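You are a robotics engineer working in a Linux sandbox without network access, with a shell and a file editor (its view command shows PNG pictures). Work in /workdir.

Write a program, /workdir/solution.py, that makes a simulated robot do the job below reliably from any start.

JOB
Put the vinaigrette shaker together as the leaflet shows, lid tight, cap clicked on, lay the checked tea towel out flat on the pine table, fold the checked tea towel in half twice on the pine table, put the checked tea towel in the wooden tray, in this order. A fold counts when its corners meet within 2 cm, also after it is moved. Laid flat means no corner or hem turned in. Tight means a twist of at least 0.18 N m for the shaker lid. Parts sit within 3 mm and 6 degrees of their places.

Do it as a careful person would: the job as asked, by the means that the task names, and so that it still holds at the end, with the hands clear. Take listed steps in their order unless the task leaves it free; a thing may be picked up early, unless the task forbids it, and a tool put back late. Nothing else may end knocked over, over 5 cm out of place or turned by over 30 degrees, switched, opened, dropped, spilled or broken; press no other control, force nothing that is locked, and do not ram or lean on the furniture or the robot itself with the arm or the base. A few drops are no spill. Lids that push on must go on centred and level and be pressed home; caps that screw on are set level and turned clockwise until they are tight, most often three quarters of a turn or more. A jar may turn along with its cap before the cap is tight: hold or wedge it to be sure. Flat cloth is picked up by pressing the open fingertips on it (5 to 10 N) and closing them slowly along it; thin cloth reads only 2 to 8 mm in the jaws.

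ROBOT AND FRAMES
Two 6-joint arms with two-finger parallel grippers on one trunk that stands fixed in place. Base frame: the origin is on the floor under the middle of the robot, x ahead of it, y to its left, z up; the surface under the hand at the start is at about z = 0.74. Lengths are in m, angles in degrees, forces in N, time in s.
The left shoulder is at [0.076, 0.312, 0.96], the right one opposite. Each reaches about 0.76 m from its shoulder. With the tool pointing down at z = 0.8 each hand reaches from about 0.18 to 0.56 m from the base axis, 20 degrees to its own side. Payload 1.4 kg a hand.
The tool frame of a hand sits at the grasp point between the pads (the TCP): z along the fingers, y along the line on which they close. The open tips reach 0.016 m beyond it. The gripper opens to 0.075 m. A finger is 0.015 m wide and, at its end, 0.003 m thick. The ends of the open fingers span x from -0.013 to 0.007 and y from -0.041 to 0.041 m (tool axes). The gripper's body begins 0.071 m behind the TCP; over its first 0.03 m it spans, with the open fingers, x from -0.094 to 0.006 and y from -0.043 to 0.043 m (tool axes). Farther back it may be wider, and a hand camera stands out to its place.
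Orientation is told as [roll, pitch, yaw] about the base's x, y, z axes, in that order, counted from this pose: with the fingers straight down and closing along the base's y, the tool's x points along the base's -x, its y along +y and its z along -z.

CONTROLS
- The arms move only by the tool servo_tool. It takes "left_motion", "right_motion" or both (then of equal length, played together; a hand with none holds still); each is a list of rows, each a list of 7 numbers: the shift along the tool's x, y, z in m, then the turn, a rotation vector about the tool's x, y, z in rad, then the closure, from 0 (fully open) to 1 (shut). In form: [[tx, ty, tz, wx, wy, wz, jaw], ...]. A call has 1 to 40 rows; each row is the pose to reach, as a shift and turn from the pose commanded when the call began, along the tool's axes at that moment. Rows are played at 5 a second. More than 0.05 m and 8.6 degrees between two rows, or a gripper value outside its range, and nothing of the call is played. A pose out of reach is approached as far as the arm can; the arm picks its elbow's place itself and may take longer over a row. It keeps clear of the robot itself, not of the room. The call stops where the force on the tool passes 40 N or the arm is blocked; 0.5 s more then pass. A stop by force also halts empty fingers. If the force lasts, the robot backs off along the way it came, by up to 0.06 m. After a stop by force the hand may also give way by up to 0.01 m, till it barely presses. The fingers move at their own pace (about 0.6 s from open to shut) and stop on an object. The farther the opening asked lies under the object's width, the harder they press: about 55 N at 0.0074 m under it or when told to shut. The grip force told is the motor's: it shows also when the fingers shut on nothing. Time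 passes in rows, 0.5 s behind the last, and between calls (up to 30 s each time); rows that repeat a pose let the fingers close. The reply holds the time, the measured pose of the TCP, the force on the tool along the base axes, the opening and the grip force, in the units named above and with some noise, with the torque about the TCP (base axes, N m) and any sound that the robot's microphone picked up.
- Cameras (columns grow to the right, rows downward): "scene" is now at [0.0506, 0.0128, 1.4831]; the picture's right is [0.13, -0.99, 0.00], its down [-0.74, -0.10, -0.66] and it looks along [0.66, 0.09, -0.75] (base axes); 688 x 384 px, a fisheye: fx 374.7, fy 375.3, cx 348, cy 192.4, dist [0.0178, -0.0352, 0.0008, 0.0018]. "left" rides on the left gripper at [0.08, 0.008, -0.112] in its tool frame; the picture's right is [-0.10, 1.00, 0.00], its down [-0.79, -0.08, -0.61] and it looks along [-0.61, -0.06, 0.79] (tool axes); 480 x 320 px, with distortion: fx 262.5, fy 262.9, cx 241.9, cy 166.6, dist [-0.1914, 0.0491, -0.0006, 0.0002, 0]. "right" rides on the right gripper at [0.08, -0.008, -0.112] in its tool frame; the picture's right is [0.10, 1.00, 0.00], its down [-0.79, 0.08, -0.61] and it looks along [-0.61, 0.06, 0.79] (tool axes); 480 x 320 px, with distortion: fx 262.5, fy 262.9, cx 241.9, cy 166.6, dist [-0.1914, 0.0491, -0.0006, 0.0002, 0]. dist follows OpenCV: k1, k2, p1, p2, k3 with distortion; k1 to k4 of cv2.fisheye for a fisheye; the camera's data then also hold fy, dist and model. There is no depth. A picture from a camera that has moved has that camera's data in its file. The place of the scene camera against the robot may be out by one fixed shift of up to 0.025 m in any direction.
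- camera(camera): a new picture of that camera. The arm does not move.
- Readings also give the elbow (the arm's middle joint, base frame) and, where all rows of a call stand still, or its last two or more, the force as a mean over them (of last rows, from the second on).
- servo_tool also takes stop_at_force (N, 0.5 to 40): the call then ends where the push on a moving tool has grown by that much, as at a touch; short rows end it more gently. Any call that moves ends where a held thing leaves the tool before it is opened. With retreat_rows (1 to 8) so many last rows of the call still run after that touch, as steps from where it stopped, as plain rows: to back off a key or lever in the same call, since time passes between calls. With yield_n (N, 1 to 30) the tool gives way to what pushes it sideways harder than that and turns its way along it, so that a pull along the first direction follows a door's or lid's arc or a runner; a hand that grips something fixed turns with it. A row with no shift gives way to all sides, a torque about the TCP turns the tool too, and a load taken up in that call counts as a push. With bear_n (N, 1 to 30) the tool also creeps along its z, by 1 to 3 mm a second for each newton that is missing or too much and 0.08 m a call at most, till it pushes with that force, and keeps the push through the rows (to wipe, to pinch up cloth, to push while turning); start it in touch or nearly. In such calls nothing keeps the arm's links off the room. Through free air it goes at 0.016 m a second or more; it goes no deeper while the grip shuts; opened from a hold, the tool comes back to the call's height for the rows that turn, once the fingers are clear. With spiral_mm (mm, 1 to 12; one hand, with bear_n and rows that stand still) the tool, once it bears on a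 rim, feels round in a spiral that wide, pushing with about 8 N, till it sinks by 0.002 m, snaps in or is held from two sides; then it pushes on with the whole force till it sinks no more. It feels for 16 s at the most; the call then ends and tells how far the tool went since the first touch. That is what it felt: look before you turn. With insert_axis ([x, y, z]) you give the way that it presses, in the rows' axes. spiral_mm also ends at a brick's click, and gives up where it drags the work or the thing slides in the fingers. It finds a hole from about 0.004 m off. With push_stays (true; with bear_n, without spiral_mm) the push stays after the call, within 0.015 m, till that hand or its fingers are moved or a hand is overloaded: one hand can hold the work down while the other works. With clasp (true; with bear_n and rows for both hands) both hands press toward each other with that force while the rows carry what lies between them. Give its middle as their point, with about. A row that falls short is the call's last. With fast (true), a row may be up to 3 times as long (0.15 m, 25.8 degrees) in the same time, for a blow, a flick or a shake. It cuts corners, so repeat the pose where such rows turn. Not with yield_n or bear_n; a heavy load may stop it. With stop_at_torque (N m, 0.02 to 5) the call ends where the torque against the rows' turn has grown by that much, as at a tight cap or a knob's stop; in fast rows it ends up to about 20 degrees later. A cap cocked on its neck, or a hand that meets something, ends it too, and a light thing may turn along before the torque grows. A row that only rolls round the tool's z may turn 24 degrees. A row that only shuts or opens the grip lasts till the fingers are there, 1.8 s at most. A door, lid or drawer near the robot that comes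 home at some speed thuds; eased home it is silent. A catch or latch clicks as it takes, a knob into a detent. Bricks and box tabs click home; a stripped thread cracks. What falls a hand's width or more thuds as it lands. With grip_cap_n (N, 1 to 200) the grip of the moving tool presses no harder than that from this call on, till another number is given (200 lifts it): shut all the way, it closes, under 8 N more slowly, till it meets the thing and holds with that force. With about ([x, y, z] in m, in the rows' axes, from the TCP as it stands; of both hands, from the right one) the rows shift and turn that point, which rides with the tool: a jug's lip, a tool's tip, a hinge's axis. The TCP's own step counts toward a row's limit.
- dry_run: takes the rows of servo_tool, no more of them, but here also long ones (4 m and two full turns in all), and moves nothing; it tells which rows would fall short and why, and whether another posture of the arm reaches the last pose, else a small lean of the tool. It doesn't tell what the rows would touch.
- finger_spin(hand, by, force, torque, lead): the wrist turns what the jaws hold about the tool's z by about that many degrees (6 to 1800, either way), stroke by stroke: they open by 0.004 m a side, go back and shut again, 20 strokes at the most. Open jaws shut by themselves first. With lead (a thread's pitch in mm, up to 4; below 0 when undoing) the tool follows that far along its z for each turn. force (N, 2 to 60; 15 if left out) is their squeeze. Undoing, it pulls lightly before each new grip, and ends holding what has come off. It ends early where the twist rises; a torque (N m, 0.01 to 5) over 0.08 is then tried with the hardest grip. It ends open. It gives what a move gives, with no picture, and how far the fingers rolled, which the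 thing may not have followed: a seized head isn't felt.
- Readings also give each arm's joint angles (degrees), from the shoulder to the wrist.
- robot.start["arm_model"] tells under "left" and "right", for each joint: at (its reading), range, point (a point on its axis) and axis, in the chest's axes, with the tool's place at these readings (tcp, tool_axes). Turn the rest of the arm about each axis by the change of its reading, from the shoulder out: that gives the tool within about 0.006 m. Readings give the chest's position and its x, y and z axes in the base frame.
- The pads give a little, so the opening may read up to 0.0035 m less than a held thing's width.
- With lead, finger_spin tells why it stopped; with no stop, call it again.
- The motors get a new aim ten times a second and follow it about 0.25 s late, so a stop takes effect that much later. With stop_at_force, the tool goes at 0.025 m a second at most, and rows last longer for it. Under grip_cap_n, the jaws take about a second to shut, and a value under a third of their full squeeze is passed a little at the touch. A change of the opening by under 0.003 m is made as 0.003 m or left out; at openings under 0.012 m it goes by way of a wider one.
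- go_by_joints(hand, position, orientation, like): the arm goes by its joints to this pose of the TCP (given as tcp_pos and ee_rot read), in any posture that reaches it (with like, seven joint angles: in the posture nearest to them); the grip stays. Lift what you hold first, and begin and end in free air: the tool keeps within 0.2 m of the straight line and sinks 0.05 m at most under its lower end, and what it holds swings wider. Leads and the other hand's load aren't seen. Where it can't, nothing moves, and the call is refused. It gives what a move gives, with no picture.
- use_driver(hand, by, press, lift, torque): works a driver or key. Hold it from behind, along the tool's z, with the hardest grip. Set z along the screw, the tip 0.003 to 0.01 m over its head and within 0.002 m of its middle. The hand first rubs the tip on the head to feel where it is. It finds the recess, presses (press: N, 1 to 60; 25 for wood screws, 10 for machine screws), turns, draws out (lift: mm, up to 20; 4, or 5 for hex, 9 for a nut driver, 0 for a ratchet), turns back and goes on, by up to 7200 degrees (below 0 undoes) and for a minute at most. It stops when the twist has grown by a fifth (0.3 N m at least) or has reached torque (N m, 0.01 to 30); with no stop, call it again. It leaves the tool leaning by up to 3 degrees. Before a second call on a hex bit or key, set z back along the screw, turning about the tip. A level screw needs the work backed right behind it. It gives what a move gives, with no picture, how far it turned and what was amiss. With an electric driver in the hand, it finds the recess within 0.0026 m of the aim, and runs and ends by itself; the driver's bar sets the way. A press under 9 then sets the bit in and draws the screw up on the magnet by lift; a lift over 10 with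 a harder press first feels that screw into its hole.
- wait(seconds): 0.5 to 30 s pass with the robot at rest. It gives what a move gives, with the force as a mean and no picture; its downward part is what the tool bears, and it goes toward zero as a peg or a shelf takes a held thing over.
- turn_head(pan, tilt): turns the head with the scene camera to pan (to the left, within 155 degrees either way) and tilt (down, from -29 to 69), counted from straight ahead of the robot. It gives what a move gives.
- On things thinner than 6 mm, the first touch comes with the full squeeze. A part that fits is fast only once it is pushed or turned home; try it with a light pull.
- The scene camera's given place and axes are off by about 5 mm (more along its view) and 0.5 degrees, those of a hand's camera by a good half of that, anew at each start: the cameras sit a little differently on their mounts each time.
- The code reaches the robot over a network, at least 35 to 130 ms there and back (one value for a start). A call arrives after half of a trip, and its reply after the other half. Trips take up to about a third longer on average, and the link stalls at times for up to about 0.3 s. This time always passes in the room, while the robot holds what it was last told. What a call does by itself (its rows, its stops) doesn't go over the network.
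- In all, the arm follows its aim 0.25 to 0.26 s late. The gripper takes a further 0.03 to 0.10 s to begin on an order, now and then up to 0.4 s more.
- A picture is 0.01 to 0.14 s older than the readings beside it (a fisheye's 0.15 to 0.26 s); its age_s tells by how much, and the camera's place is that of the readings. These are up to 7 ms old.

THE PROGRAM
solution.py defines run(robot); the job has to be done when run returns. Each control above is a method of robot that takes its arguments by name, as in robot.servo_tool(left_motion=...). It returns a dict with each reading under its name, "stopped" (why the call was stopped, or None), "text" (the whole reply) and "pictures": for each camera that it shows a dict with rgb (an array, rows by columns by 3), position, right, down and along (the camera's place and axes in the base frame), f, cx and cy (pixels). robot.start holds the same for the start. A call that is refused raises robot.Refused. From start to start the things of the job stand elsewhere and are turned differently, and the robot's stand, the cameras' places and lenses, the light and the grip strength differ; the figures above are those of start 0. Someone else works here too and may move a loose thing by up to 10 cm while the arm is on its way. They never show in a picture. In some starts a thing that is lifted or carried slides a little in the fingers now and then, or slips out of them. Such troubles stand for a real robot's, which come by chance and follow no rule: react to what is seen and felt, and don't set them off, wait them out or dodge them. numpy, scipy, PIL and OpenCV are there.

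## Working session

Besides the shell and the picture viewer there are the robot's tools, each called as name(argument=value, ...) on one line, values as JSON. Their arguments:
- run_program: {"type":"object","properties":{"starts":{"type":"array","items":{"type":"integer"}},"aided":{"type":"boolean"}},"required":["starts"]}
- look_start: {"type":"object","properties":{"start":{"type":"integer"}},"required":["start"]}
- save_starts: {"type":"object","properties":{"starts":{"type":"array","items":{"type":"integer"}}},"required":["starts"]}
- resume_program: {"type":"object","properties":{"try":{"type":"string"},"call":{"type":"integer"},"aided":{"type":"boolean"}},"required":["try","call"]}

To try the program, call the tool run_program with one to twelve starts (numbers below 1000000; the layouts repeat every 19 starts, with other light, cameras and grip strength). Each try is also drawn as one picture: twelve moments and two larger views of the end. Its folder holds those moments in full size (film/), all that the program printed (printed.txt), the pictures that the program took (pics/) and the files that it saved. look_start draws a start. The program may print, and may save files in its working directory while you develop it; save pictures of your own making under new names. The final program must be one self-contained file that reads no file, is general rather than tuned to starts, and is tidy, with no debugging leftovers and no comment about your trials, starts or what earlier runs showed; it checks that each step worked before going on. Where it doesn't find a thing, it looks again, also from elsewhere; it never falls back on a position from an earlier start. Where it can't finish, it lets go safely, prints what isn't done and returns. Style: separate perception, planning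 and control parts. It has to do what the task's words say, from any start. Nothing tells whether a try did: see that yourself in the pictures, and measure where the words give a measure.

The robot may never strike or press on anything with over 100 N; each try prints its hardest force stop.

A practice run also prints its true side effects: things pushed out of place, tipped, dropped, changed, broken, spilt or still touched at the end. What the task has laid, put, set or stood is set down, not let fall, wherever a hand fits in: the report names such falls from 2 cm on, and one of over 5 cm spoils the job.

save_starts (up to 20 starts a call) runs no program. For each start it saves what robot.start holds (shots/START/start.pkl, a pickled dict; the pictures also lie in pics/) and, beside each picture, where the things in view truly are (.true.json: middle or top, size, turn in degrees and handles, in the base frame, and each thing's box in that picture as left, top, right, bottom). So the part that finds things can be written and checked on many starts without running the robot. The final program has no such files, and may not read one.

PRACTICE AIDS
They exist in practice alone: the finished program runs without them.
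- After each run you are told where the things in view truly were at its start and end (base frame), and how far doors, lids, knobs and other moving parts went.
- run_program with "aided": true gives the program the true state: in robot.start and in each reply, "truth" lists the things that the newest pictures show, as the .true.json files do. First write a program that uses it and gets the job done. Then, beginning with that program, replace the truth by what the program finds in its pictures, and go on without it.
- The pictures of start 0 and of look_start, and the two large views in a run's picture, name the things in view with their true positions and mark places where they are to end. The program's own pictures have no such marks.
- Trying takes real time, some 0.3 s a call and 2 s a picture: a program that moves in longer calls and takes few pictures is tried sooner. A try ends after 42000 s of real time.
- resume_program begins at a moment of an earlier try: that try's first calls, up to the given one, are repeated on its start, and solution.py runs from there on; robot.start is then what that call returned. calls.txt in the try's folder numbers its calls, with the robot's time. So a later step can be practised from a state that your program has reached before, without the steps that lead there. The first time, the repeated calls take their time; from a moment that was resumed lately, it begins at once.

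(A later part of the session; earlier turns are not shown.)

View /workdir/view/a.png

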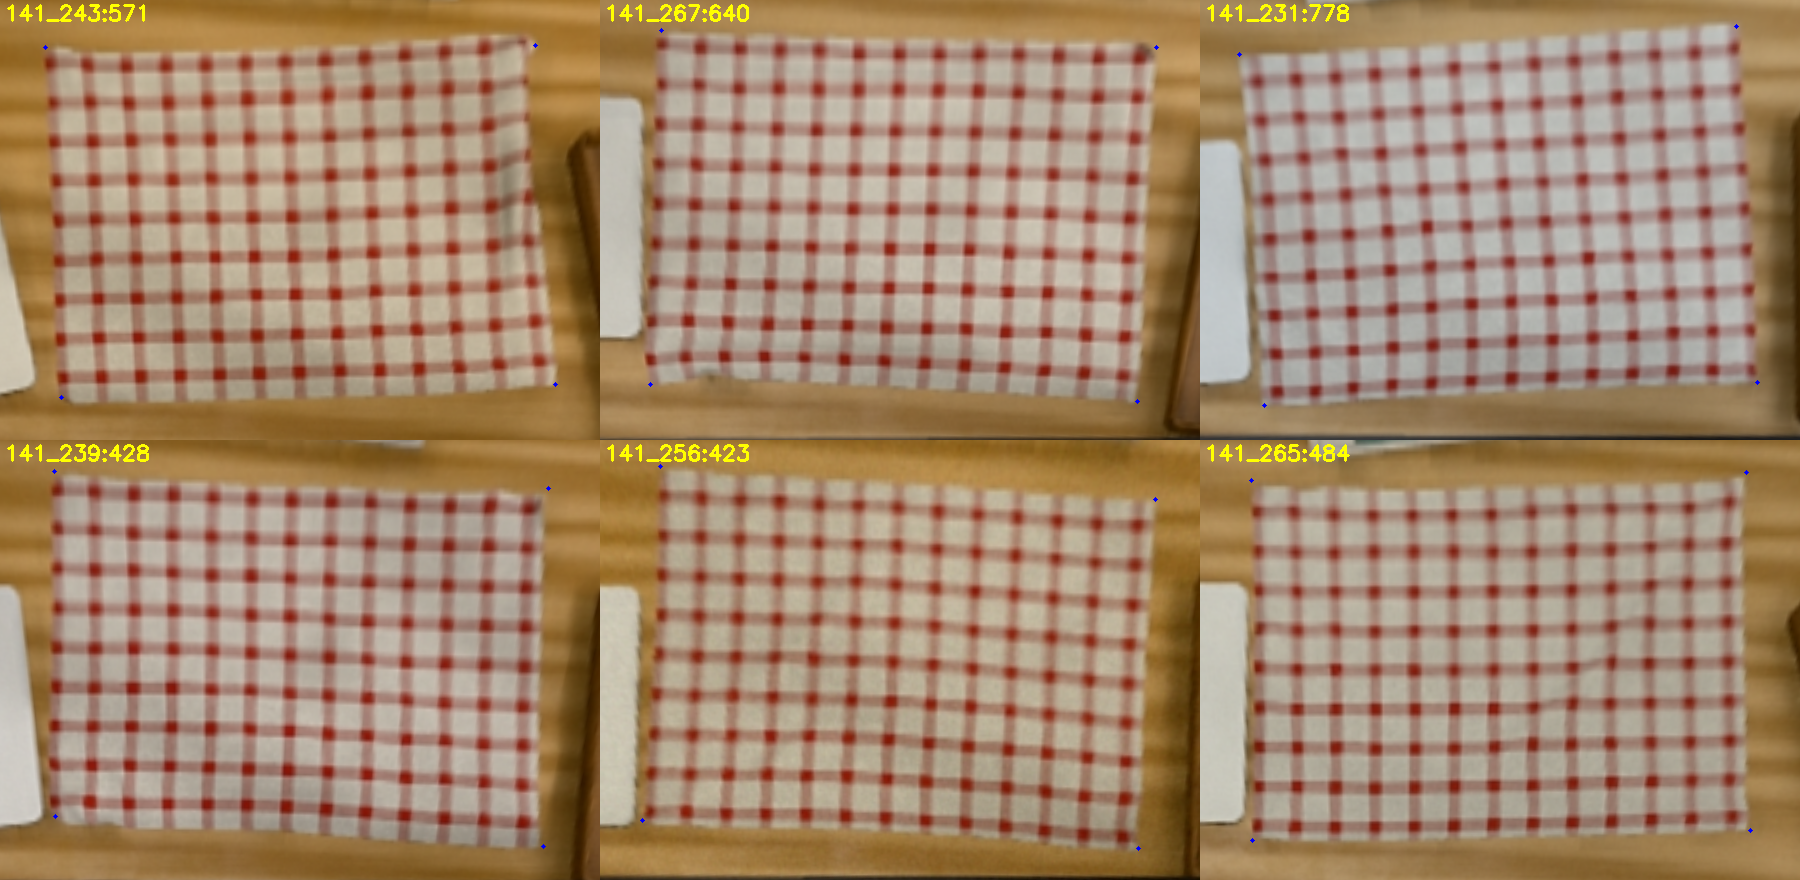

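```bash
cd /workdir/dev; cat > a13.py <<'E'
from env import *
import re,pickle
sol_dev.trace=lambda *a,**k:None
def state(L,n,layout):
    v=[v for v in L['views'] if v.fisheye and v.call<=n][-1]
    c=np.array(v.truth['checked tea towel']['own_corners']); s=Sheet(Cloth(v,layout),0)
    out=[]; sp=np.array([s.weave.spot(p)-s.middle for p in c]); 
    off=np.median(sp-np.sign(sp)*(0.177,0.248),axis=0)
    for sg in ((1,-1),(1,1),(-1,1),(-1,-1)):
        k=np.argmax(sp@sg); ins=(0.177,0.248)-(sp[k]-off)*sg
        ch=cKDTree(s.rim).query(s.size/2*sg)[0]
        out.append(f'{k}:{ins[0]*1000:3.0f}{ins[1]*1000:3.0f} z{(c[k,2]-TABLE)*1000:2.0f} c{ch*1000:2.0f}')
    return ' | '.join(out)
for d in sorted(f for p in sys.argv[1:] for f in glob.glob(f'/workdir/runs/{p}_*')):
    r=d.split('/')[-1]; lines=[l.split() for l in open(d+'/trace.txt')]; L=None; prev=None; pat=False
    for w in lines:
        if len(w)<3: continue
        if w[1]=='patted': pat=True
        if w[1]=='laid':
            n=int(w[0][1:-1])
            if pat:
                L=L or load_log(r); layout=unplain(pickle.loads(L['states'][f'laid{n}'][1]))[2][0]
                try: print(r[-3:],prev,state(L,prev,layout),' => ',state(L,n,layout),flush=True)
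                except Exception as e: print(r,n,repr(e))
            prev=n; pat=False
        if w[1]=='checked' and 'near' in w: print('       F1',*w[w.index('near'):])
E
timeout 280 python3 a13.py 141 & timeout 280 python3 a13.py 140 > /tmp/o140; wait; cat /tmp/o140
```

```text
231 379 0:  4 -6 z 1 c 3 | 1: -1  0 z12 c 2 | 2:  2 -4 z 1 c 6 | 3: -1  0 z12 c 7  =>  0:  0 -2 z 1 c 3 | 1: -3  0 z11 c 4 | 2: -2 -2 z 1 c 3 | 3:  0  0 z11 c 4
       F1 near [5 -7] far [3 -10] z [3 1 5 8]
231 755 1: -4 -2 z 1 c 3 | 0:  5  1 z14 c 8 | 3:  0 -1 z 1 c 4 | 2: -0 10 z 2 c12  =>  1: -4 -1 z 1 c 3 | 0:  0 -1 z13 c 4 | 3:  0 -1 z 1 c 4 | 2: -1 -1 z 3 c 4
234 486 2:  2  1 z 7 c 4 | 3: -3 -2 z 1 c 3 | 0: -3  2 z 7 c 3 | 1:  2 -1 z 1 c 6  =>  2: -1  1 z 7 c 2 | 3: -3 -2 z 1 c 4 | 0: -3  1 z 3 c 2 | 1: -1 -3 z 1 c 3
       F1 near [1 -5] far [1 -7] z [9 1 1 1]
239 405 3:  5 11 z21 c13 | 2: -4 -2 z 2 c 8 | 1:  7 18 z19 c19 | 0: -4 -2 z 6 c 4  =>  3: -1  1 z 9 c 5 | 2: -4 -5 z 3 c 6 | 1: -1  4 z16 c11 | 0: -5 -1 z 7 c 4
       F1 near [-27 -17] far [-12 -4] z [13 7 1 13]
       F1 near [-11 0] far [-12 -3] z [12 6 1 9]
241 733 3:  5  1 z 1 c 9 | 2: -3 -6 z 9 c 5 | 1: 36 27 z 8 c31 | 0: -3 -1 z 6 c 3  =>  3:  4  1 z 1 c 6 | 2: -4 -5 z 5 c 2 | 1: 38 26 z 6 c31 | 0: -5 -1 z 5 c 3
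243 549 3: 13  4 z 1 c10 | 2: -5 -2 z 1 c 5 | 1:  1  2 z10 c 7 | 0: -1 -4 z 1 c 1  =>  3: 11  1 z 1 c 7 | 2: -5 -3 z 2 c 4 | 1:  1  1 z 9 c 8 | 0: -1 -3 z 1 c 1
       F1 near [-8 0] far [-15 -6] z [4 5 1 1]
247 409 0:  1  1 z 4 c 2 | 1: -1  2 z 3 c 4 | 2: -5  1 z 4 c 3 | 3:  1  3 z13 c 9  =>  0: -0  3 z 4 c 3 | 1: -4 -0 z 4 c 3 | 2: -2  1 z 3 c 4 | 3: -0 -0 z 8 c 5
       F1 near [-3 -3] far [-2 -2] z [6 1 1 8]
251 384 3: -1 -7 z 2 c 3 | 2:  1 -3 z10 c 4 | 1:  1 -1 z14 c12 | 0:-11 -1 z 1 c 4  =>  3: -5 -5 z 3 c 3 | 2: -4 -3 z 8 c 5 | 1: -4 -3 z 7 c 5 | 0: -7 -3 z 1 c 3
251 417 3: -4 -6 z 3 c 3 | 2: -4 -4 z 8 c 4 | 1: -4 -3 z 7 c 3 | 0: -7 -3 z 1 c 4  =>  3: -4 -5 z 3 c 3 | 2: -4 -4 z 8 c 4 | 1: -4 -3 z 8 c 4 | 0: -6 -3 z 1 c 3
       F1 near [34 0] far [40 58] z [1 1 1 4]
251 686 0: -3 -1 z 6 c 1 | 1: -0 -1 z 1 c 9 | 2: -2 -8 z 4 c 2 | 3: -0 -2 z 1 c 5  =>  0: -4 -3 z 5 c 1 | 1: -2 -3 z 1 c 5 | 2: -2 -6 z 3 c 3 | 3: -3 -3 z 1 c 4
       F1 near [-3 -2] far [-1 -6] z [9 7 1 2]
256 400 0: -2 -2 z 1 c 4 | 1: -5 -3 z 1 c 7 | 2: -2 -2 z13 c 5 | 3: -3 -2 z 3 c 6  =>  0: -3 -3 z 1 c 3 | 1: -5 -2 z 1 c 5 | 2: -3 -3 z 8 c 4 | 3: -3 -2 z 1 c 5
       F1 near [-6 5] far [-8 -2] z [4 6 1 5]
265 461 0: -4  2 z 7 c 6 | 1: -0  2 z13 c 9 | 2: -3 -4 z 3 c 4 | 3: -0 -4 z 1 c 5  =>  0: -5 -2 z 7 c 4 | 1: -3 -2 z11 c 5 | 2: -3 -3 z 2 c 3 | 3: -3 -5 z 1 c 4
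       F1 near [2 -1] far [0 0] z [12 4 3 5]
267 617 3: 19  9 z11 c13 | 2: -8 -0 z 1 c 8 | 1: -0  7 z 1 c 9 | 0:  0 -0 z 1 c 6  =>  3:  9  5 z18 c 9 | 2:-10  0 z 1 c 7 | 1: -1  3 z 1 c 6 | 0:  1  0 z 1 c 5
       F1 near [-3 0] far [-16 2] z [20 3 1 2]
230 478 0:  4  6 z19 c 3 | 1: -4  1 z 1 c15 | 2: -1 -1 z 8 c 5 | 3:  1 -1 z 1 c 5  =>  0: -1  1 z13 c 1 | 1: -5 -5 z 1 c 8 | 2: -2  1 z 8 c 4 | 3: -1 -2 z 1 c 3
       F1 near [3 -9] far [1 -6] z [14 1 1 1]
230 843 0: 11 -4 z14 c12 | 1: -9 -6 z 4 c 7 | 2: -2 -2 z13 c 3 | 3:  2 -2 z 1 c 6  =>  0: -1  1 z12 c 3 | 1: -5 -5 z 4 c 9 | 2: -6  1 z10 c 4 | 3: -1 -5 z 1 c 6
       F1 near [14 -1] far [4 0] z [12 1 6 5]
       F1 near [16 -1] far [3 2] z [13 1 8 5]
       F1 near [20 -4] far [3 2] z [13 1 16 18]
232 548 3:  8 11 z19 c 8 | 2: -7 -2 z 1 c 5 | 1: -3  7 z 2 c13 | 0:  3 -2 z10 c 5  =>  3: -1  2 z14 c 1 | 2: -4 -2 z 1 c 6 | 1: -2  3 z 1 c 7 | 0: -1 -2 z 9 c 5
       F1 near [-3 2] far [-7 1] z [16 1 6 11]
232 1030 0:  6  5 z 1 c15 | 1: 16  5 z11 c16 | 2:  6  6 z 1 c16 | 3:  7  9 z 1 c 6  =>  0: -6 -1 z 1 c 3 | 1: 17 10 z 9 c16 | 2: -3 -3 z 8 c 5 | 3:  3  1 z 1 c 5
232 1054 0: -6 -1 z 1 c 3 | 1: 17 10 z 9 c16 | 2: -3 -3 z 8 c 5 | 3:  3  1 z 1 c 5  =>  0: -7  1 z 1 c 5 | 1: 15 10 z 9 c14 | 2: -2 -3 z 8 c 5 | 3:  2 -1 z 1 c 4
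233 509 0: -0 -5 z 1 c 3 | 1: -3 -1 z 1 c 5 | 2: -4  1 z 1 c 4 | 3: -0 35 z 1 c25  =>  0:  1 -5 z 1 c 3 | 1: -1 -1 z 1 c 4 | 2: -7  1 z 1 c 4 | 3:  2 39 z 1 c27
233 532 0:  1 -5 z 1 c 3 | 1: -1 -1 z 1 c 4 | 2: -7  1 z 1 c 4 | 3:  2 39 z 1 c27  =>  0:  1 -5 z 1 c 3 | 1: -2 -1 z 1 c 5 | 2: -6  1 z 1 c 4 | 3:  1 33 z 1 c23
233 615 0:  0 -4 z 3 c 2 | 1: -0  0 z 1 c 6 | 2: -5 -0 z 1 c 4 | 3: 16 48 z 5 c31  =>  0:  1 -7 z 4 c 1 | 1: -1 -1 z 1 c 6 | 2: -5  1 z 1 c 5 | 3: 17 47 z 4 c31
233 639 0:  1 -7 z 4 c 1 | 1: -1 -1 z 1 c 6 | 2: -5  1 z 1 c 5 | 3: 17 47 z 4 c31  =>  0:  1 -4 z 4 c 3 | 1: -1 -1 z 1 c 4 | 2: -5  1 z 1 c 3 | 3: 19 49 z 3 c32
233 1000 3: -4 -1 z 1 c 4 | 2: -3 -1 z 9 c 5 | 1: -3  6 z 3 c11 | 0: -3  2 z 3 c 5  =>  3: -4 -2 z 1 c 5 | 2: -3 -3 z 7 c 5 | 1: -3  0 z 2 c 7 | 0: -3  0 z 2 c 4
       F1 near [-11 1] far [-13 -5] z [8 6 3 4]
235 579 3: -2 -4 z 1 c 8 | 2: -7 -4 z 3 c 5 | 1: -2 -2 z13 c 5 | 0: -4 -2 z 5 c 4  =>  3: -2 -3 z 1 c 6 | 2: -8 -3 z 3 c 5 | 1: -2 -2 z14 c 5 | 0: -3 -2 z 4 c 3
       F1 near [-6 0] far [-2 -10] z [5 1 1 8]
235 1049 1: -6 11 z14 c 6 | 0: -2  3 z 7 c 2 | 3: -2 -3 z 1 c 5 | 2: -3 -3 z 8 c 6  =>  1: -3  2 z12 c 3 | 0: -2  1 z 6 c 3 | 3: -2 -1 z 1 c 4 | 2: -2 -7 z 5 c 6
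       F1 near [-9 -2] far [-13 -1] z [16 1 4 7]
237 511 0: -1 -2 z 4 c 3 | 1:  1 -4 z 1 c10 | 2: 10  2 z21 c13 | 3: -3  2 z 1 c 6  =>  0: -2 -3 z 5 c 3 | 1:  1 -1 z 1 c12 | 2:  1 -3 z15 c 5 | 3: -3 -1 z 1 c 5
       F1 near [-4 -2] far [-4 -17] z [9 6 1 3]
238 501 0:  3  2 z 8 c 4 | 1: -2  3 z10 c 6 | 2: -1 -2 z11 c 4 | 3:  1 -2 z 1 c 5  =>  0:  2  3 z 8 c 4 | 1: -3  2 z10 c 4 | 2:  1 -2 z12 c 6 | 3: -1 -2 z 1 c 4
       F1 near [4 -1] far [-2 -8] z [8 1 1 2]
240 634 3:  1  0 z 1 c 6 | 2: -2 -8 z 1 c 6 | 1:  1  5 z12 c14 | 0: -3 -0 z 2 c 4  =>  3:  0  0 z 1 c 5 | 2: -5 -5 z 1 c 8 | 1:  0  2 z 9 c11 | 0: -3 -0 z 2 c 3
       F1 near [-12 -7] far [-15 -12] z [1 6 1 7]
       F1 near [-12 -5] far [-17 -12] z [1 6 1 4]
240 1065 1:  1  4 z11 c 1 | 0: 19 -0 z 1 c 9 | 3:  3  0 z 1 c 8 | 2:  1 -3 z 1 c 5  =>  1: -4  3 z 9 c 1 | 0: 23 -0 z 1 c 9 | 3:  0  0 z 1 c 5 | 2: -0 -4 z 1 c 5
       F1 near [-7 -8] far [15 -6] z [9 8 2 5]
242 455 3:  4 -2 z10 c 2 | 2: -5 -2 z 1 c 4 | 1:  4  5 z 1 c14 | 0: -4  2 z 3 c 4  =>  3:  2 -0 z 3 c 4 | 2: -4 -4 z 1 c 5 | 1:  2 14 z 1 c13 | 0: -3  0 z 3 c 5
242 478 3:  2 -0 z 3 c 4 | 2: -4 -4 z 1 c 5 | 1:  2 14 z 1 c13 | 0: -3  0 z 3 c 5  =>  3:  3  0 z 4 c 5 | 2: -3 -5 z 1 c 4 | 1:  5 14 z 1 c14 | 0: -5 -0 z 3 c 4
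242 561 3: -0  0 z 2 c 6 | 2: -8 -2 z 4 c 7 | 1: -0  2 z12 c 8 | 0: -2 -0 z 1 c 4  =>  3: -0 -0 z 2 c 3 | 2: -8 -2 z 4 c 7 | 1: -0  1 z12 c 8 | 0: -2  0 z 1 c 3
       F1 near [-4 -9] far [-8 -10] z [4 1 13 14]
244 476 2: -0  2 z 4 c 8 | 3: -5 10 z 1 c13 | 0: -4 -6 z12 c 5 | 1: -0 -2 z 1 c 4  =>  2: -5  1 z 1 c 9 | 3: -4 -0 z 1 c 1 | 0: -7  0 z14 c 6 | 1: -4 -8 z 1 c 4
       F1 near [6 0] far [0 1] z [3 1 1 4]
245 452 0:  1-10 z 1 c 3 | 1: -1 -3 z 4 c 4 | 2:-14 -1 z 4 c 8 | 3:  1 -1 z 7 c20  =>  0: -4 -9 z 1 c 5 | 1: -7 -4 z 3 c 5 | 2: -4 -7 z 1 c 5 | 3: -8 -4 z 1 c 4
       F1 near [-1 1] far [-3 -2] z [2 1 2 4]
245 773 3: -3 -8 z 9 c 1 | 2: -9 -2 z 5 c 6 | 1: -4 -7 z 1 c 3 | 0: -3 -2 z14 c 7  =>  3: -3 -7 z 8 c 2 | 2: -8 -3 z 4 c 6 | 1: -3 -8 z 1 c 2 | 0: -5 -3 z11 c 6
       F1 near [-3 6] far [-9 0] z [12 1 1 14]
246 649 2: -1 -0 z 4 c 2 | 3: -3 -0 z 1 c 7 | 0: -2 -1 z 1 c 4 | 1: -1 -1 z 7 c 4  =>  2: -2 -0 z 4 c 3 | 3: -4 -0 z 1 c 5 | 0: -2 -1 z 1 c 3 | 1: -5 -5 z 5 c 2
       F1 near [-5 2] far [9 -14] z [12 11 5 10]
248 447 3: -0 -3 z 8 c 1 | 2: -5 -3 z 4 c 9 | 1: -0 -3 z20 c 4 | 0: -5 -4 z 4 c 2  =>  3: -2 -3 z 5 c 1 | 2: -7 -3 z 5 c 8 | 1: -2 -5 z13 c 3 | 0: -5 -3 z 3 c 2
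       F1 near [-50 -43] far [-6 -7] z [9 1 2 1]
248 865 1:  3  8 z24 c13 | 0: -4 -1 z 5 c 8 | 3: -0  1 z 8 c 4 | 2:  0 -7 z 6 c 6  =>  1:  2  6 z22 c12 | 0: -7 -0 z 3 c 7 | 3: -0  0 z 1 c 3 | 2:  0 -9 z 5 c 6
       F1 near [-42 -38] far [-23 8] z [23 4 2 12]
       F1 near [-23 27] far [24 -6] z [1 5 32 38]
248 1134 3: 20 25 z24 c24 | 2:  1 -5 z 7 c 6 | 1:  3 19 z13 c29 | 0:  1 -5 z 9 c17  =>  3:  2  4 z17 c 3 | 2: -3 -6 z 5 c 8 | 1:  2  4 z 9 c12 | 0: -4 -4 z 8 c 3
```

```bash
cd /workdir/dev; cat > a14.py <<'E'
from env import *
import re,pickle
sol_dev.trace=lambda *a,**k:None
rows=[]
for d in sorted(f for p in sys.argv[1:] for f in glob.glob(f'/workdir/runs/{p}_*')):
    r=d.split('/')[-1]; lines=[l.split() for l in open(d+'/trace.txt')]
    if not any(len(w)>2 and w[1]=='flat' for w in lines): continue
    L=load_log(r); cur=None
    for w in lines:
        if len(w)<3: continue
        if w[1]=='flat':
            n=int(w[0][1:-1]); v=[v for v in L['views'] if v.fisheye and v.call<=n][-1]
            c=np.array(v.truth['checked tea towel']['own_corners']); k=np.argmax(c@(1,-1,0))
            try:
                layout=unplain(pickle.loads(L['states'][f'laid{n}'][1]))[2][0]; s=Sheet(Cloth(v,layout),0)
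                ph=f'{np.round(s.phase*1000)} {np.round((s.phase+s.size)%CHECK*1000)} mid {np.round(wrap(s.middle,CHECK)*1000,1)}'
            except Exception as e: ph=repr(e)[:20]
            cur=[k%2,k,r[:3]+'/'+r[-3:],ph]; rows.append(cur)
        if w[1]=='checked' and cur:
            if 'near' in w and len(cur)==4: cur.append(' '.join(w[w.index('near'):w.index('z')]))
            elif 'max' in w: cur.append('max '+w[-1])
for r in sorted(rows): print(*r)
E
timeout 280 python3 a14.py 141 139 > /tmp/o1 & timeout 280 python3 a14.py 140 138 > /tmp/o2; wait; sort /tmp/o1 /tmp/o2; cat g6.py; wc fake.py
```

```text
0 0 141/231 [27. 24.] [26.  3.] mid [ 6.3 -6.4] near [5 -7] far [3 -10] max 17 max 16
0 0 141/247 [26. 25.] [25.  4.] mid [ 5.5 -5.5] near [-3 -3] far [-2 -2] max 13 max 16
0 0 141/251 [26. 24.] [21.  5.] mid [ 3.4 -5.4] near [-3 -2] far [-1 -6]
0 0 141/256 [26. 24.] [27.  4.] mid [ 6.4 -5.9] near [-6 5] far [-8 -2] max 22 max 15
0 0 141/265 [26. 25.] [25.  4.] mid [ 5.8 -5.7] near [2 -1] far [0 0] max 19 max 17
0 2 141/234 [14. 36.] [14. 16.] mid [-6.1  6.1] near [1 -5] far [1 -7] max 13 max 12
1 1 139/223 [26. 36.] [25.  9.] mid [5.5 2.8] max 600 max 26
1 1 141/231 [27. 37.] [25. 16.] mid [6.2 6.1]
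1 3 139/220 [15. 24.] [14.  4.] mid [-5.  -5.7] near [-4 -1] far [-10 -10]
1 3 139/225 [15. 23.] [15.  7.] mid [-5.4 -5. ] near [-56 -42] far [-2 1] max 25 max 26 max 26
1 3 139/226 [16. 25.] [12.  4.] mid [-6.  -5.9] near [-2 -6] far [-3 -6] max 33 max 25
1 3 141/239 [14. 24.] [15.  4.] mid [-5.3 -5.9] near [-27 -17] far [-12 -4] max 26 max 20
1 3 141/243 [14. 30.] [13.  4.] mid [-6.3 -2.9] near [-8 0] far [-15 -6] max 36 max 17
1 3 141/251 [15. 24.] [15.  5.] mid [-5.3 -5.5] near [34 0] far [40 58]
1 3 141/267 [15. 25.] [14.  3.] mid [-5.4 -6. ] near [-3 0] far [-16 2] max 26
from fake import *
def setup(run,cp,cls):
    rig=FakeRig(run,cp); layout,parts=rig.extra[:2]; job=cls(rig,layout,parts.values()); sol_dev.PARTS[0]=parts; job.phase=vec(0.01,0.01)
    rig.view=[v for v in rig.L['views'] if v.fisheye and v.call<=rig.L['states'][cp][0]][-1]; sol_dev.TRUTH.update(rig.view.truth); rig.room=job.room; return rig,job
g=vars(sol_dev); exec(open('y0.py').read(),g); exec(open(sys.argv[1]).read(),g)
if __name__=='__main__':
    rig,j=setup('136_start190','FirstFold430',Spreader); set_layers()
    for side in (1,-1): print(j.lay_again(j.survey(),side),rig.rows); park(rig)
    rig,j=setup('136_start204','laid612',FirstFold); Sheet.imbalance=lambda *a:0
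    try: j.fold(j.measure(0))
    except Untidy as e: print(e,rig.rows)
    print([l for l in LOG['lines'] if 'exp1' in l or 'shake' in l])
    rig,j=setup('136_start190','SecondFold470',SecondFold); g['find_mouth']=lambda v,guess,y:guess
    try: j.fold(j.measure(0))
    except Untidy as e: print(e,rig.rows)
    rig,j=setup('136_start190','Stower538',Stower); s=j.measure(0)
    try: j.check_corners(s,'x',np.array([s.corner(-1,-1).tip]))
    except Untidy as e: print(e)
    for r in ('136_start190','136_start192','136_start204','136_start203'):
        rig=FakeRig(r,'fit_cap'); lay=rig.extra[0]; room=Room(lay,[],False); t=lay.tray
        for p,y in ((t.at(-0.12,0.09),t.yaw-45),(vec(0.32,lane(lay)[0]+0.17,TABLE),45)):
            P=plan_look(rig.right,p,y,room); print(r,p,P.p,round(yaw_of(P)),lean_of(P).round(),P.to_base(rig.right.mount.p)-p)
  29  138 1835 fake.pyTraceback (most recent call last):
  File "/workdir/dev/a14.py", line 6, in <module>
    r=d.split('/')[-1]; lines=[l.split() for l in open(d+'/trace.txt')]
                                                  ~~~~^^^^^^^^^^^^^^^^
FileNotFoundError: [Errno 2] No such file or directory: '/workdir/runs/138_start159/trace.txt'
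```

```bash
cd /workdir/dev; sed -i "s/    r=d.split('\/')\[-1\]; lines=/    if not glob.glob(d+'\/trace.txt'): continue\n    r=d.split('\/')[-1]; lines=/" a14.py; timeout 280 python3 a14.py 140 > /tmp/o1 & timeout 280 python3 a14.py 136 137 > /tmp/o2; wait; sort /tmp/o1 /tmp/o2; cat fake.py y0.py; cat dbg.py
```

```text
0 0 136/190 [26. 24.] [20.  8.] mid [ 3.  -4.1] near [1 2] far [-4 -9] max 11 max 13
0 0 136/192 [26. 25.] [25.  2.] mid [ 5.4 -6.7] near [1 -6] far [-1 -10]
0 0 136/200 [26. 25.] [26.  4.] mid [ 6.3 -5.6] near [2 -4] far [2 7]
0 0 137/207 [27. 24.] [26.  3.] mid [ 6.3 -6.6] near [-3 -1] far [15 -19]
0 0 137/209 [26. 24.] [25.  5.] mid [ 5.4 -5.5] near [-6 1] far [-4 -6]
0 0 137/211 [26. 24.] [26.  8.] mid [ 6.1 -4. ] near [2 0] far [-2 1] max 15 max 9
0 0 137/213 [25. 25.] [25.  5.] mid [ 5.2 -5.2] near [12 -13] far [6 0] max 17 max 13
0 0 137/216 [26. 24.] [27.  6.] mid [ 6.4 -5. ] near [3 -4] far [5 -6] max 19 max 19
0 0 137/217 [26. 25.] [26.  4.] mid [ 5.9 -5.6] near [11 7] far [1 0] max 55
0 0 140/230 [25. 24.] [25.  8.] mid [ 5.2 -4. ] near [14 -1] far [4 0]
0 0 140/230 [26. 24.] [23.  8.] mid [ 4.6 -3.9] near [3 -9] far [1 -6] max 20
0 0 140/237 [26. 25.] [24.  4.] mid [ 5.2 -5.7] near [-4 -2] far [-4 -17] max 26
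0 0 140/238 [26. 25.] [24.  4.] mid [ 4.9 -5.7] near [4 -1] far [-2 -8] max 16 max 11
0 0 140/245 [26. 24.] [26.  5.] mid [ 6.1 -5.8] near [-1 1] far [-3 -2] max 16 max 16
0 2 136/204 [15. 36.] [14. 15.] mid [-5.9  5.5] near [10 -7] far [5 -5] max 32 max 23
0 2 136/204 [15. 37.] [13. 13.] mid [-6.3  5.1] max 603 max 603
0 2 140/244 [14. 36.] [12. 10.] mid [-7.   2.9] near [6 0] far [0 1] max 16 max 13
0 2 140/246 [14. 35.] [13. 15.] mid [-6.9  5. ] near [-5 2] far [9 -14] max 28 max 37
1 1 140/235 [26. 37.] [25. 13.] mid [5.2 5.2] near [-9 -2] far [-13 -1]
1 1 140/240 [26. 36.] [13. 16.] mid [-0.6  6. ] near [-7 -8] far [15 -6]
1 1 140/248 [26. 37.] [27. 16.] mid [6.8 6.3] near [-42 -38] far [-23 8]
1 3 136/191 [14. 25.] [14.  5.] mid [-5.9 -5.4] near [-3 -4] far [7 12]
1 3 136/191 [15. 24.] [13.  4.] mid [-6.2 -5.5] near [-5 -11] far [10 13]
1 3 136/193 [14. 24.] [13.  5.] mid [-6.4 -5.2] near [4 13] far [-6 -11] max 32 max 23
1 3 136/194 [14. 24.] [15.  6.] mid [-5.6 -5. ] near [0 -6] far [-3 -5]
1 3 137/210 [14. 25.] [15.  6.] mid [-5.3 -4.9] near [-2 0] far [-9 -4]
1 3 140/232 [15. 25.] [14.  4.] mid [-5.3 -5.6] near [-3 2] far [-7 1] max 22 max 26
1 3 140/233 [15. 24.] [14.  4.] mid [-5.3 -5.9] near [-11 1] far [-13 -5] max 25
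1 3 140/235 [15. 24.] [14.  4.] mid [-5.5 -6.1] near [-6 0] far [-2 -10] max 17 max 19
1 3 140/240 [14. 24.] [13.  3.] mid [-6.2 -6.6] near [-12 -7] far [-15 -12]
1 3 140/242 [14. 24.] [13.  5.] mid [-6.2 -5.3] near [-4 -9] far [-8 -10] max 21
1 3 140/245 [14. 24.] [14.  6.] mid [-5.7 -5. ] near [-3 6] far [-9 0] max 19 max 29
1 3 140/248 [18. 24.] [13.  8.] mid [-4.4 -3.9] near [-50 -43] far [-6 -7] max 73
"""A kinematic stand-in that replays one scene picture, to catch plain errors in motion code."""
from env import *
class FakeRig(Rig):
    def __init__(s,run,cp='cal'):
        s.L=load_log(run); st=unplain(pickle.loads(s.L['states'][cp][1])); s.arms,s.scene_error,s.extra=st; s.left,s.right=s.arms; s.sounds=[]; s.time=0; s.rows=0; sol_dev.RIG[0]=s; s.views=[]; s.room=None; s.worst=1; [a.lose_aim() for a in s.arms]
    def call(s,name,**a):
        for k,m in a.items():
            if k.endswith('_motion'):
                m=np.array([[0]*7]+m); n=len(m)-1; f=3 if a.get('fast') else 1
                assert n<=40 and np.linalg.norm(np.diff(m[:,:3],axis=0),axis=1).max()<=0.05*f,(n,np.diff(m[:,:3],axis=0))
        s.rows+=n
        return {}
    def _ended_early(s,reply,arms,options=()):
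        for a in arms: a.q=a.goal.copy(); a.opening=max(a.gap,0.004); a.force=-a.load*1.2
        return False
    def play(s,tracks,**o):
        if s.room:
            for a,steps in tracks.items():
                for st in steps:
                    P=a.chain.true_pose(st.q,a.errors); c=s.room.distance(P.to_base(gripper_points(st.gap)))
                    if c<0.005: print('  close',a.name,P.p,round(c,3)); break
        return Rig.play(s,tracks,**o)
    def look(s,arm=None): return s.view
def body_gap(arm,q): return body_gaps(arm.chain.balls(q)).min()
def guard_play(s,tracks,**o):
    n=len(next(iter(tracks.values()))); g=[arm_gap(s.arms,{a:a.chain.true_pose(tracks[a][k].q,a.errors) for a in tracks}) for k in range(n)]; b=[body_gap(a,st.q) for a in tracks for st in tracks[a]]
    if min(g)<0.028 or min(b)<0.003: print('  guard',round(min(g),3),np.argmin(g),n,round(min(b),3),[tracks[a][-1] and a.chain.forward(tracks[a][-1].q).p for a in tracks])
    return _play(s,tracks,**o)
_play=FakeRig.play; FakeRig.play=guard_play
def _stretch(self,station,trailing):
    self.abreast([station],0.45,trailing); return 0.45
Spreader.stretch=_stretch
def carries(): print("\n".join(l[4:] for l in LOG["lines"] if "carry" in l)[-1200:])

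import pickle, time, zlib, base64, traceback
np.set_printoptions(precision=3, suppress=True, linewidth=200)
LOG = {'calls': [], 'views': [], 'lines': [], 'states': {}, 'data': []}
TRUTH = {}
CALL0 = [0]
def ncall(): return CALL0[0] + len(LOG['calls'])
def trace(*a, level=1):
    s = f'[{ncall()}] ' + ' '.join(f'{x:.4g}' if isinstance(x, (float, np.floating)) else str(x).replace('np.float64', '') for x in a)
    LOG['lines'].append(s)
    if level == 0: print(s)
    if level == 2 and a[0] != 'settle': LOG['lines'].pop()
def trace_view(v): v.call = ncall(); v.truth = dict(TRUTH); LOG['views'].append(v)
def keep(name, *a): LOG['data'].append((ncall(), name, a))
KNOWN = {h + x for h in ('left', 'right') for x in ['_tcp_pos', '_ee_rot', '_force', '_torque', '_opening', '_grip_force', '_joint angles', '_elbow', '_mean force', " joints allow a turn about the tool's z of"]} | {'time', 'chest position', 'chest axes', 'head pan, tilt'}
class Spy:
    def __init__(s, robot):
        s.robot = robot; s.start = robot.start; s.Refused = robot.Refused; s.note(robot.start); s.t0 = time.time()
    def note(s, r):
        for t in r.get('truth') or []: TRUTH[t['name']] = t
    def __getattr__(s, name):
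        def f(**a):
            r = getattr(s.robot, name)(**a); s.note(r)
            LOG['calls'].append((name, a, {k: v for k, v in r.items() if k != 'pictures'}))
            extra = [l for l in r['text'].split('\n') if l.split(':')[0] not in KNOWN and not l.startswith('stops so far')]
            if extra and name != 'camera': trace('   >', ' | '.join(extra)[:300])
            return r
        return f
def plain(o):
    if isinstance(o, Kind): return ("@kind", o.name)
    if isinstance(o, (Pose, View, Slab, Arm, Chain)) or hasattr(o, '__dataclass_fields__') or type(o).__name__ in ('Scene', 'World', 'Layout'):
        return ('@', type(o).__name__, {k: plain(v) for k, v in o.__dict__.items()})
    if isinstance(o, dict): return {plain(k) if isinstance(k, Kind) else k: plain(v) for k, v in o.items()}
    if isinstance(o, list): return [plain(v) for v in o]
    if isinstance(o, tuple): return tuple(plain(v) for v in o)
    return o
def unplain(o):
    if isinstance(o, tuple) and len(o) == 2 and isinstance(o[0], str) and o[0] == "@kind": return KINDS[o[1]]
    if isinstance(o, tuple) and len(o) == 3 and isinstance(o[0], str) and o[0] == '@':
        x = object.__new__(globals()[o[1]]); x.__dict__.update({k: unplain(v) for k, v in o[2].items()}); return x
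    if isinstance(o, dict): return {unplain(k): unplain(v) for k, v in o.items()}
    if isinstance(o, list): return [unplain(v) for v in o]
    if isinstance(o, tuple): return tuple(unplain(v) for v in o)
    return o
def checkpoint(name, rig, extra=None):
    LOG['states'][name] = (ncall(), pickle.dumps(plain((rig.arms, rig.scene_error, extra)))); trace('checkpoint', name)
def restore(robot, blob):
    n, s = pickle.loads(zlib.decompress(base64.b64decode(blob))); CALL0[0] = LOG['call0'] = n
    rig = object.__new__(Rig); rig.robot = robot; rig.sounds = []; rig.time = 0
    rig.arms, rig.scene_error, extra = unplain(pickle.loads(s)); rig.left, rig.right = rig.arms; RIG[0] = rig
    return rig, extra
def save_log(robot):
    open('trace.txt', 'w').write('\n'.join(LOG['lines']) + '\n')
    views, LOG['views'] = LOG['views'], []
    for k in range(0, len(views), 40): pickle.dump(plain(views[k:k + 40]), open(f'views{k // 40:03}.pkl', 'wb'))
    pickle.dump(plain(LOG), open('log.pkl', 'wb')); print('real', round(time.time() - robot.t0), 'calls', ncall())
def debug_run(robot, body):
    robot = Spy(robot)
    try: body(robot)
    except Exception: trace(traceback.format_exc()[-350:], level=0)
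    finally: save_log(robot)
def load_log(name, views=True):
    import glob
    log = unplain(pickle.load(open(f'/workdir/runs/{name}/log.pkl', 'rb')))
    for f in sorted(glob.glob(f'/workdir/runs/{name}/views*.pkl')) * views: log['views'] += unplain(pickle.load(open(f, 'rb')))
    return log

TNAMES = {'shaker': 'shaker lid', 'bottle with the strainer': 'strainer insert', 'bottle': 'vinaigrette shaker', 'strainer': 'strainer insert', 'lid': 'shaker lid', 'cap': 'spout cap'}
def verdict(part):
    t = TRUTH.get(TNAMES[part.kind.name])
    return '' if not t else f"err {(((part.at(0.122) if part.kind is SHAKER else part.at(0.119) if part.kind is OPEN_SHAKER else part.middle) - t['centre']) * 1000).round(1)} t{part.tilt:.0f}/{t['tilt']}"
def truths(*names):
    return ' '.join(f"{n}{TRUTH[TNAMES[n]]['centre']}t{TRUTH[TNAMES[n]]['tilt']}y{TRUTH[TNAMES[n]]['yaw']:.0f}" for n in names or list(TNAMES)[2:] if TNAMES[n] in TRUTH)
KINDS = {k.name: k for k in (BOTTLE, STRAINER, LID, CAP, SHAKER, OPEN_SHAKER)}
def towel_truth(corner=None):
    t = TRUTH.get('checked tea towel')
    if not t: return ''
    c = np.array(t['own_corners'])
    if corner is None: return f"open {t['lies_open']} top {t['top_z']} " + ' '.join(str(x) for x in c)
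    k = norm((c - corner.tip)[:, :2]).argmin()
    return f'c{k} err {((corner.tip - c[k]) * 1000).round(0)}'
def towel_held(arm):
    RIG[0].look(arm); t = TRUTH.get('checked tea towel')
    if not t: return ''
    d = np.array(t['own_corners']) - arm.pose.to_base(TIPS); k = norm(d).argmin()
    return f'holds c{k} at {(d[k] * 1000).round(0)}'
RIG = [None]
def C(): return np.array(TRUTH['checked tea towel']['own_corners']) if 'checked tea towel' in TRUTH else np.zeros((4,3))
def mm(v): return (np.asarray(v)*1000).round(0).astype(int).tolist()
def near_truth(p,r=0.06): return {k:mm(d) for k,d in enumerate(C()-p) if norm(d)<r}
def gaps():
    c=C(); t=TRUTH.get('checked tea towel',{}); return 'c1-c0',mm(c[1]-c[0]),'c2-c3',mm(c[2]-c[3]),'c3-c0',mm(c[3]-c[0]),'max',round(1000*norm(c[:,None]-c).max()),round(1000*norm((c[:,None]-c)[...,:2]).max()),'open',t.get('lies_open'),'top',t.get('top_z')
def spy(name,*arms):
    for a in arms or [None]: RIG[0].look(a)
    trace(name,mm(C()-(0,0,TABLE)),[(mm(a.pose.to_base(TIPS)-a.target.to_base(TIPS)),near_truth(a.pose.to_base(TIPS),0.08)) for a in arms if a])
def sides():
    c=C(); return 'sides',mm(norm(c-np.roll(c,-1,0))),'diag',mm(norm(c[:2]-c[2:])),'open',TRUTH.get('checked tea towel',{}).get('lies_open'),'top',TRUTH.get('checked tea towel',{}).get('top_z')
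def uv(way):
    c=C(); k=np.argmax(c[:,2]); return 'uv',mm((c-c[k])@np.array([heading(way),heading(way+90)]).T),'z',mm(c[:,2]-TABLE),'max',mm(norm(c[:,None]-c).max())
PARTS=[{}]
def mark(name,job): checkpoint(name,job.rig,(job.layout,PARTS[0],{a.name:g for a,g in job.grips.items()},job.phase,list(LAYERS)))
def resume(robot,cls):
    rig,(layout,parts,*extra)=restore(robot,BLOBS[min(BLOBS,key=lambda t:abs(t-robot.start['time']))]); PARTS[0]=parts; job=cls(rig,layout,parts.values())
    if extra and isinstance(extra[0],dict): job.grips={getattr(rig,n):g for n,g in extra[0].items()}
    if len(extra)>2: job.phase=extra[1]; LAYERS[:]=extra[2]
    return job
def other(job,cls): x=cls(job.rig,job.layout,PARTS[0].values()); x.phase=job.phase; return x
RNG=np.random.default_rng(1)
def pick(*a): return a[RNG.integers(len(a))]
def terse(*a): return str(a).replace(',','').replace("'",'')[1:-1]
LAYERS=[0,1,2,3]
def set_layers():
    c=C(); o=np.argsort(c[:,0]); near=o[:2][np.argsort(c[o[:2],1])]; far=o[2:][np.argsort(c[o[2:],1])]; LAYERS[:]=far[0],far[1],near[1],near[0]; keep('layers',list(LAYERS))
def fold_truth(way,half=False):
    c=C()[LAYERS]; c=np.c_[c@np.array([heading(way),heading(way+90)]).T,c[:,2]-TABLE]
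    if not c[:,:2].any(): return ''
    if half: return terse('near',mm((c[3]-c[2])[:2]),'far',mm((c[0]-c[1])[:2]),'z',mm(c[:,2]))
    return terse(mm((c[1:]-c[0])[:,:2]),'z',mm(c[:,2]),'max',mm(norm(c[:,None]-c).max()))
```

```bash
cd /workdir/dev; cp -r src src_bak_141; cat > g12.py <<'E'
from fake import *
sol_dev.trace=lambda *a,**k:None
seen={}
for d in sorted(glob.glob('/workdir/runs/14[01]_*')+glob.glob('/workdir/runs/139_*'),reverse=True):
    r=d.split('/')[-1]; k=int(r.split('start')[1])%19
    if k in seen: continue
    L=load_log(r,False); ks=[n for n in L['states'] if n.startswith('laid')]
    if not ks: continue
    lay=unplain(pickle.loads(L['states'][ks[-1]][1]))[2][0]; p=plan_spread(lay)
    seen[k]=(r,ks[-1],np.round(lane(lay),3),p.centre.round(3),p.yaw,lay.tray.centre.round(2),round(lay.tray.yaw),lay.board.centre.round(2))
for k in sorted(seen): print(k,*seen[k])
pickle.dump({k:v[:2] for k,v in seen.items()},open('/tmp/lays.pkl','wb'))
E
timeout 200 python3 g12.py; cat src/30_planning.py | sed -n 1,140p
```

```text
0 141_start247 laid733 [-0.351  0.187] [ 0.41  -0.075] 0 [ 0.34 -0.47] -1 [0.36 0.27]
1 141_start267 laid640 [-0.295  0.223] [ 0.41  -0.035] -2 [ 0.32 -0.44] -9 [0.4  0.31]
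2 141_start249 laid785 [-0.23   0.255] [0.41  0.025] -4 [ 0.32 -0.36] -7 [0.36 0.35]
3 141_start231 laid778 [-0.353  0.181] [ 0.41  -0.075] 2 [ 0.35 -0.47] 0 [0.36 0.27]
4 141_start251 laid709 [-0.346  0.187] [ 0.41 -0.07] -2 [ 0.34 -0.46] 1 [0.35 0.27]
5 140_start233 laid1024 [-0.297  0.221] [ 0.41  -0.035] -2 [ 0.33 -0.44] -9 [0.36 0.31]
6 141_start234 laid808 [-0.335  0.183] [ 0.41  -0.075] -6 [ 0.35 -0.49] -18 [0.34 0.28]
7 140_start235 laid1073 [-0.266  0.196] [ 0.41 -0.02] -6 [ 0.33 -0.41] -11 [0.31 0.3 ]
8 141_start236 laid769 [-0.36   0.175] [ 0.41 -0.09] 0 [ 0.34 -0.49] -7 [0.36 0.26]
9 141_start256 laid423 [-0.247  0.295] [0.41  0.025] -2 [ 0.32 -0.37] -2 [0.36 0.38]
10 140_start238 laid524 [-0.365  0.171] [ 0.41 -0.09] 0 [ 0.35 -0.49] 5 [0.35 0.26]
11 141_start239 laid428 [-0.34   0.183] [ 0.41 -0.08] -2 [ 0.31 -0.47] -5 [0.36 0.28]
12 140_start240 laid1089 [-0.317  0.209] [ 0.41  -0.045] 2 [ 0.35 -0.45] 7 [0.36 0.3 ]
13 141_start241 laid756 [-0.238  0.291] [0.41  0.035] 0 [ 0.33 -0.38] 10 [0.35 0.39]
14 140_start242 laid1105 [-0.393  0.143] [ 0.41 -0.12] 0 [ 0.32 -0.51] 0 [0.36 0.23]
15 141_start243 laid773 [-0.336  0.184] [ 0.41  -0.065] 2 [ 0.35 -0.48] 11 [0.34 0.29]
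16 140_start244 laid499 [-0.401  0.107] [ 0.41 -0.13] 0 [ 0.33 -0.55] 12 [0.36 0.19]
17 140_start245 laid796 [-0.295  0.207] [ 0.41  -0.025] 2 [ 0.35 -0.45] 15 [0.36 0.3 ]
18 141_start265 laid484 [-0.406  0.123] [ 0.41  -0.135] 2 [ 0.34 -0.56] 15 [0.37 0.21]


# ======================================================================================
# Planning
# ======================================================================================

WIDEST = 0.075
OVERHEAD = 0.935
PLATFORM_FRONT, PLATFORM_TOP = 0.137, 0.89


def box_points(x, y, z):
    """Points all over the faces of a box, given its three ranges."""
    points = np.stack(np.meshgrid(*(np.linspace(*span, int((span[1] - span[0]) / 0.012) + 2) for span in (x, y, z))), -1)
    inner = np.zeros(points.shape[:3], bool)
    inner[1:-1, 1:-1, 1:-1] = True
    return points[~inner]


BODY_BOXES = [((-0.095, 0.012), (-0.08, 0.08), (-0.16, -0.066)), ((0.02, 0.095), (-0.022, 0.022), (-0.14, -0.097))]
BODY_POINTS = np.vstack([box_points(*box) for box in BODY_BOXES])
SNUG_BOXES = [((-0.095, 0.008), (-0.045, 0.045), (-0.16, -0.07)), ((-0.08, -0.008), (-0.08, 0.08), (-0.14, -0.09)), BODY_BOXES[1]]
SNUG_POINTS = np.vstack([box_points(*box) for box in SNUG_BOXES])[::3]
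BODY_CORNERS = np.array([corner for box in SNUG_BOXES for corner in itertools.product(*box)])


def gripper_points(gap):
    """Points on the gripper, in the tool frame. Each finger is a wedge that widens backward."""
    fingers = []
    for z in np.arange(0.016, -0.066, -0.008):
        back = np.interp(z, (-0.065, -0.022, 0, 0.016), (-0.09, -0.04, -0.02, -0.009))
        for x in np.linspace(back, 0.006, int(-back / 0.009) + 2):
            fingers += [(x, side * (gap / 2 + out), z) for side in (-1, 1) for out in (0, 0.003 + 0.28 * (0.016 - z))]
    return np.vstack([fingers, BODY_POINTS])


def platform_gaps(points):
    return np.maximum(points[:, 0] - PLATFORM_FRONT, points[:, 2] - PLATFORM_TOP)


class Room:
    """What a gripper has to keep clear of. `hard` is the same without the heaped towel."""

    def __init__(self, layout, parts, heap=True):
        heights = layout.heights * (layout.heights > BOARD_HEIGHT)
        if heap:
            depth = WORKTOP.cell * ndimage.distance_transform_edt(layout.heap)
            heights = np.maximum(heights, np.minimum(2 * depth, 0.075))
        self.layout, self.hard = layout, Room(layout, parts, False) if heap else self
        points = np.vstack([WORKTOP.points(TABLE + heights)[heights > 0]] + [part.surface() for part in parts])
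        self.tree, self.plan = cKDTree(points), cKDTree(points[:, :2])

    def distance(self, points):
        """How far the nearest of the points is from anything but the table, up to 3 cm."""
        return min(self.tree.query(points, distance_upper_bound=0.03)[0].min(), platform_gaps(points).min(), 0.03)

    def clearance(self, pose, gap):
        """The same for a gripper. Its fingertips may come near the table, the rest of it not."""
        local = gripper_points(gap)
        points = pose.to_base(local)
        over = points[:, 2] - TABLE - BOARD_HEIGHT * (self.layout.board.distance(points) < 0)
        return min(self.distance(points), (over + 0.008 * (local[:, 2] > -0.01)).min())

    def elbow_room(self, places):
        """The level distance of places from the nearest thing."""
        return self.plan.query(np.asarray(places)[..., :2])[0]


def body_gaps(balls):
    """How much room an arm's balls have before the robot keeps them from its own platform and trunk."""
    x, y, z = balls.T
    beyond = np.array([[x - 0.181, z - 0.854], [x, abs(y) - 0.2]])
    return np.linalg.norm(np.maximum(beyond, 0), axis=1).min(0) - Chain.RADII


def arm_gaps(postures):
    """The room between the two arms at {arm: joint angles}: for each ball of one, and for the grippers' bodies."""
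    these, those = (arm.chain.balls(q) for arm, q in postures.items())
    this, that = (arm.chain.forward(q) for arm, q in postures.items())
    points = that.to_local(this.to_base(SNUG_POINTS))
    beyond = [abs(points - np.mean(box, 1)) - np.ptp(box, axis=1) / 2 for box in SNUG_BOXES]
    bodies = [(norm(np.maximum(each, 0)) + np.minimum(each.max(1), 0)).min() for each in beyond]
    return vec((norm(these[:, None] - those) - Chain.RADII[:, None] - Chain.RADII).min(0), bodies)


def arm_gap(arms, poses):
    """The least room between the two arms at {arm: Pose}; an arm that is not named stays where it is."""
    return arm_gaps({arm: arm.joints_for(poses[arm]) if arm in poses else arm.goal for arm in arms}).min()


def leant_into_reach(arm, pose, margin=5, about=None):
    """The pose, leant about its TCP or another point no more than it takes for the arm to reach it; or None."""
    side = np.cross(heading(arm.outward(pose.p)), UP)
    for lean in sorted(range(-39, 121, 3), key=abs):
        leant = pose.turned(rotation(side * lean), pose.p if about is None else about)
        if arm.margin(leant) > margin:
            return leant
    return None


def reaching(arm, point, yaw=None, lean=0.0):
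    """A pose at a point, as near to this yaw and outward lean as the arm can do."""
    out = arm.outward(point)
    yaw = out if yaw is None else out + np.clip(wrap(yaw - out), -100, 100)
    pose = leant_into_reach(arm, Pose(vec(point), tool_axes(yaw, lean, out)))
    if pose is None:
        raise Trouble(f"the {arm.name} arm does not reach {np.round(point, 2)}")
    return pose


def overhead(arm, pose, height=OVERHEAD):
    """The pose, raised to a height at which the hand passes over everything."""
    raised = Pose(at_height(pose.p, max(pose.p[2], height)), pose.R)
    return leant_into_reach(arm, raised) or reaching(arm, raised.p)


def parking(arm):
    return Pose(vec(0.2, 0.5 * arm.side, 1.0), tool_axes(40 * arm.side, 10))


def board_viewpoints(arm, board):
    """Poses, high over the parts, from which a hand's camera sees the board in varied ways."""
    x, y = board.centre
    if arm.side > 0:
        places = [(0.24, y + 0.02, 0.94, 0), (x - 0.02, y + 0.09, 0.94, -80), (0.44, y - 0.02, 0.95, -110),
                  (x - 0.02, y - 0.09, 0.94, 75), (0.26, y - 0.17, 0.97, 40), (0.40, y - 0.2, 0.96, 70)]
    else:
        places = [(0.23, y - 0.17, 0.96, 25), (0.26, y - 0.24, 0.94, 65), (0.36, y - 0.20, 0.95, 95),
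                  (0.42, y - 0.27, 0.93, 125), (0.34, y - 0.36, 0.98, 90)]
    return [reaching(arm, vec(point), yaw) for *point, yaw in places]


def tray_viewpoints(arm, tray):
    x, y = tray.centre
    places = [(x + 0.02, y - 0.02, 0.95, 40), (x + 0.09, y, 0.96, -10), (x, y - 0.03, 0.95, -95)]
    return [reaching(arm, vec(point), yaw) for *point, yaw in places]


def search_viewpoints(arm, board, wide):
    """Poses from which the camera covers where the parts may be; `wide` gives other ones."""
```

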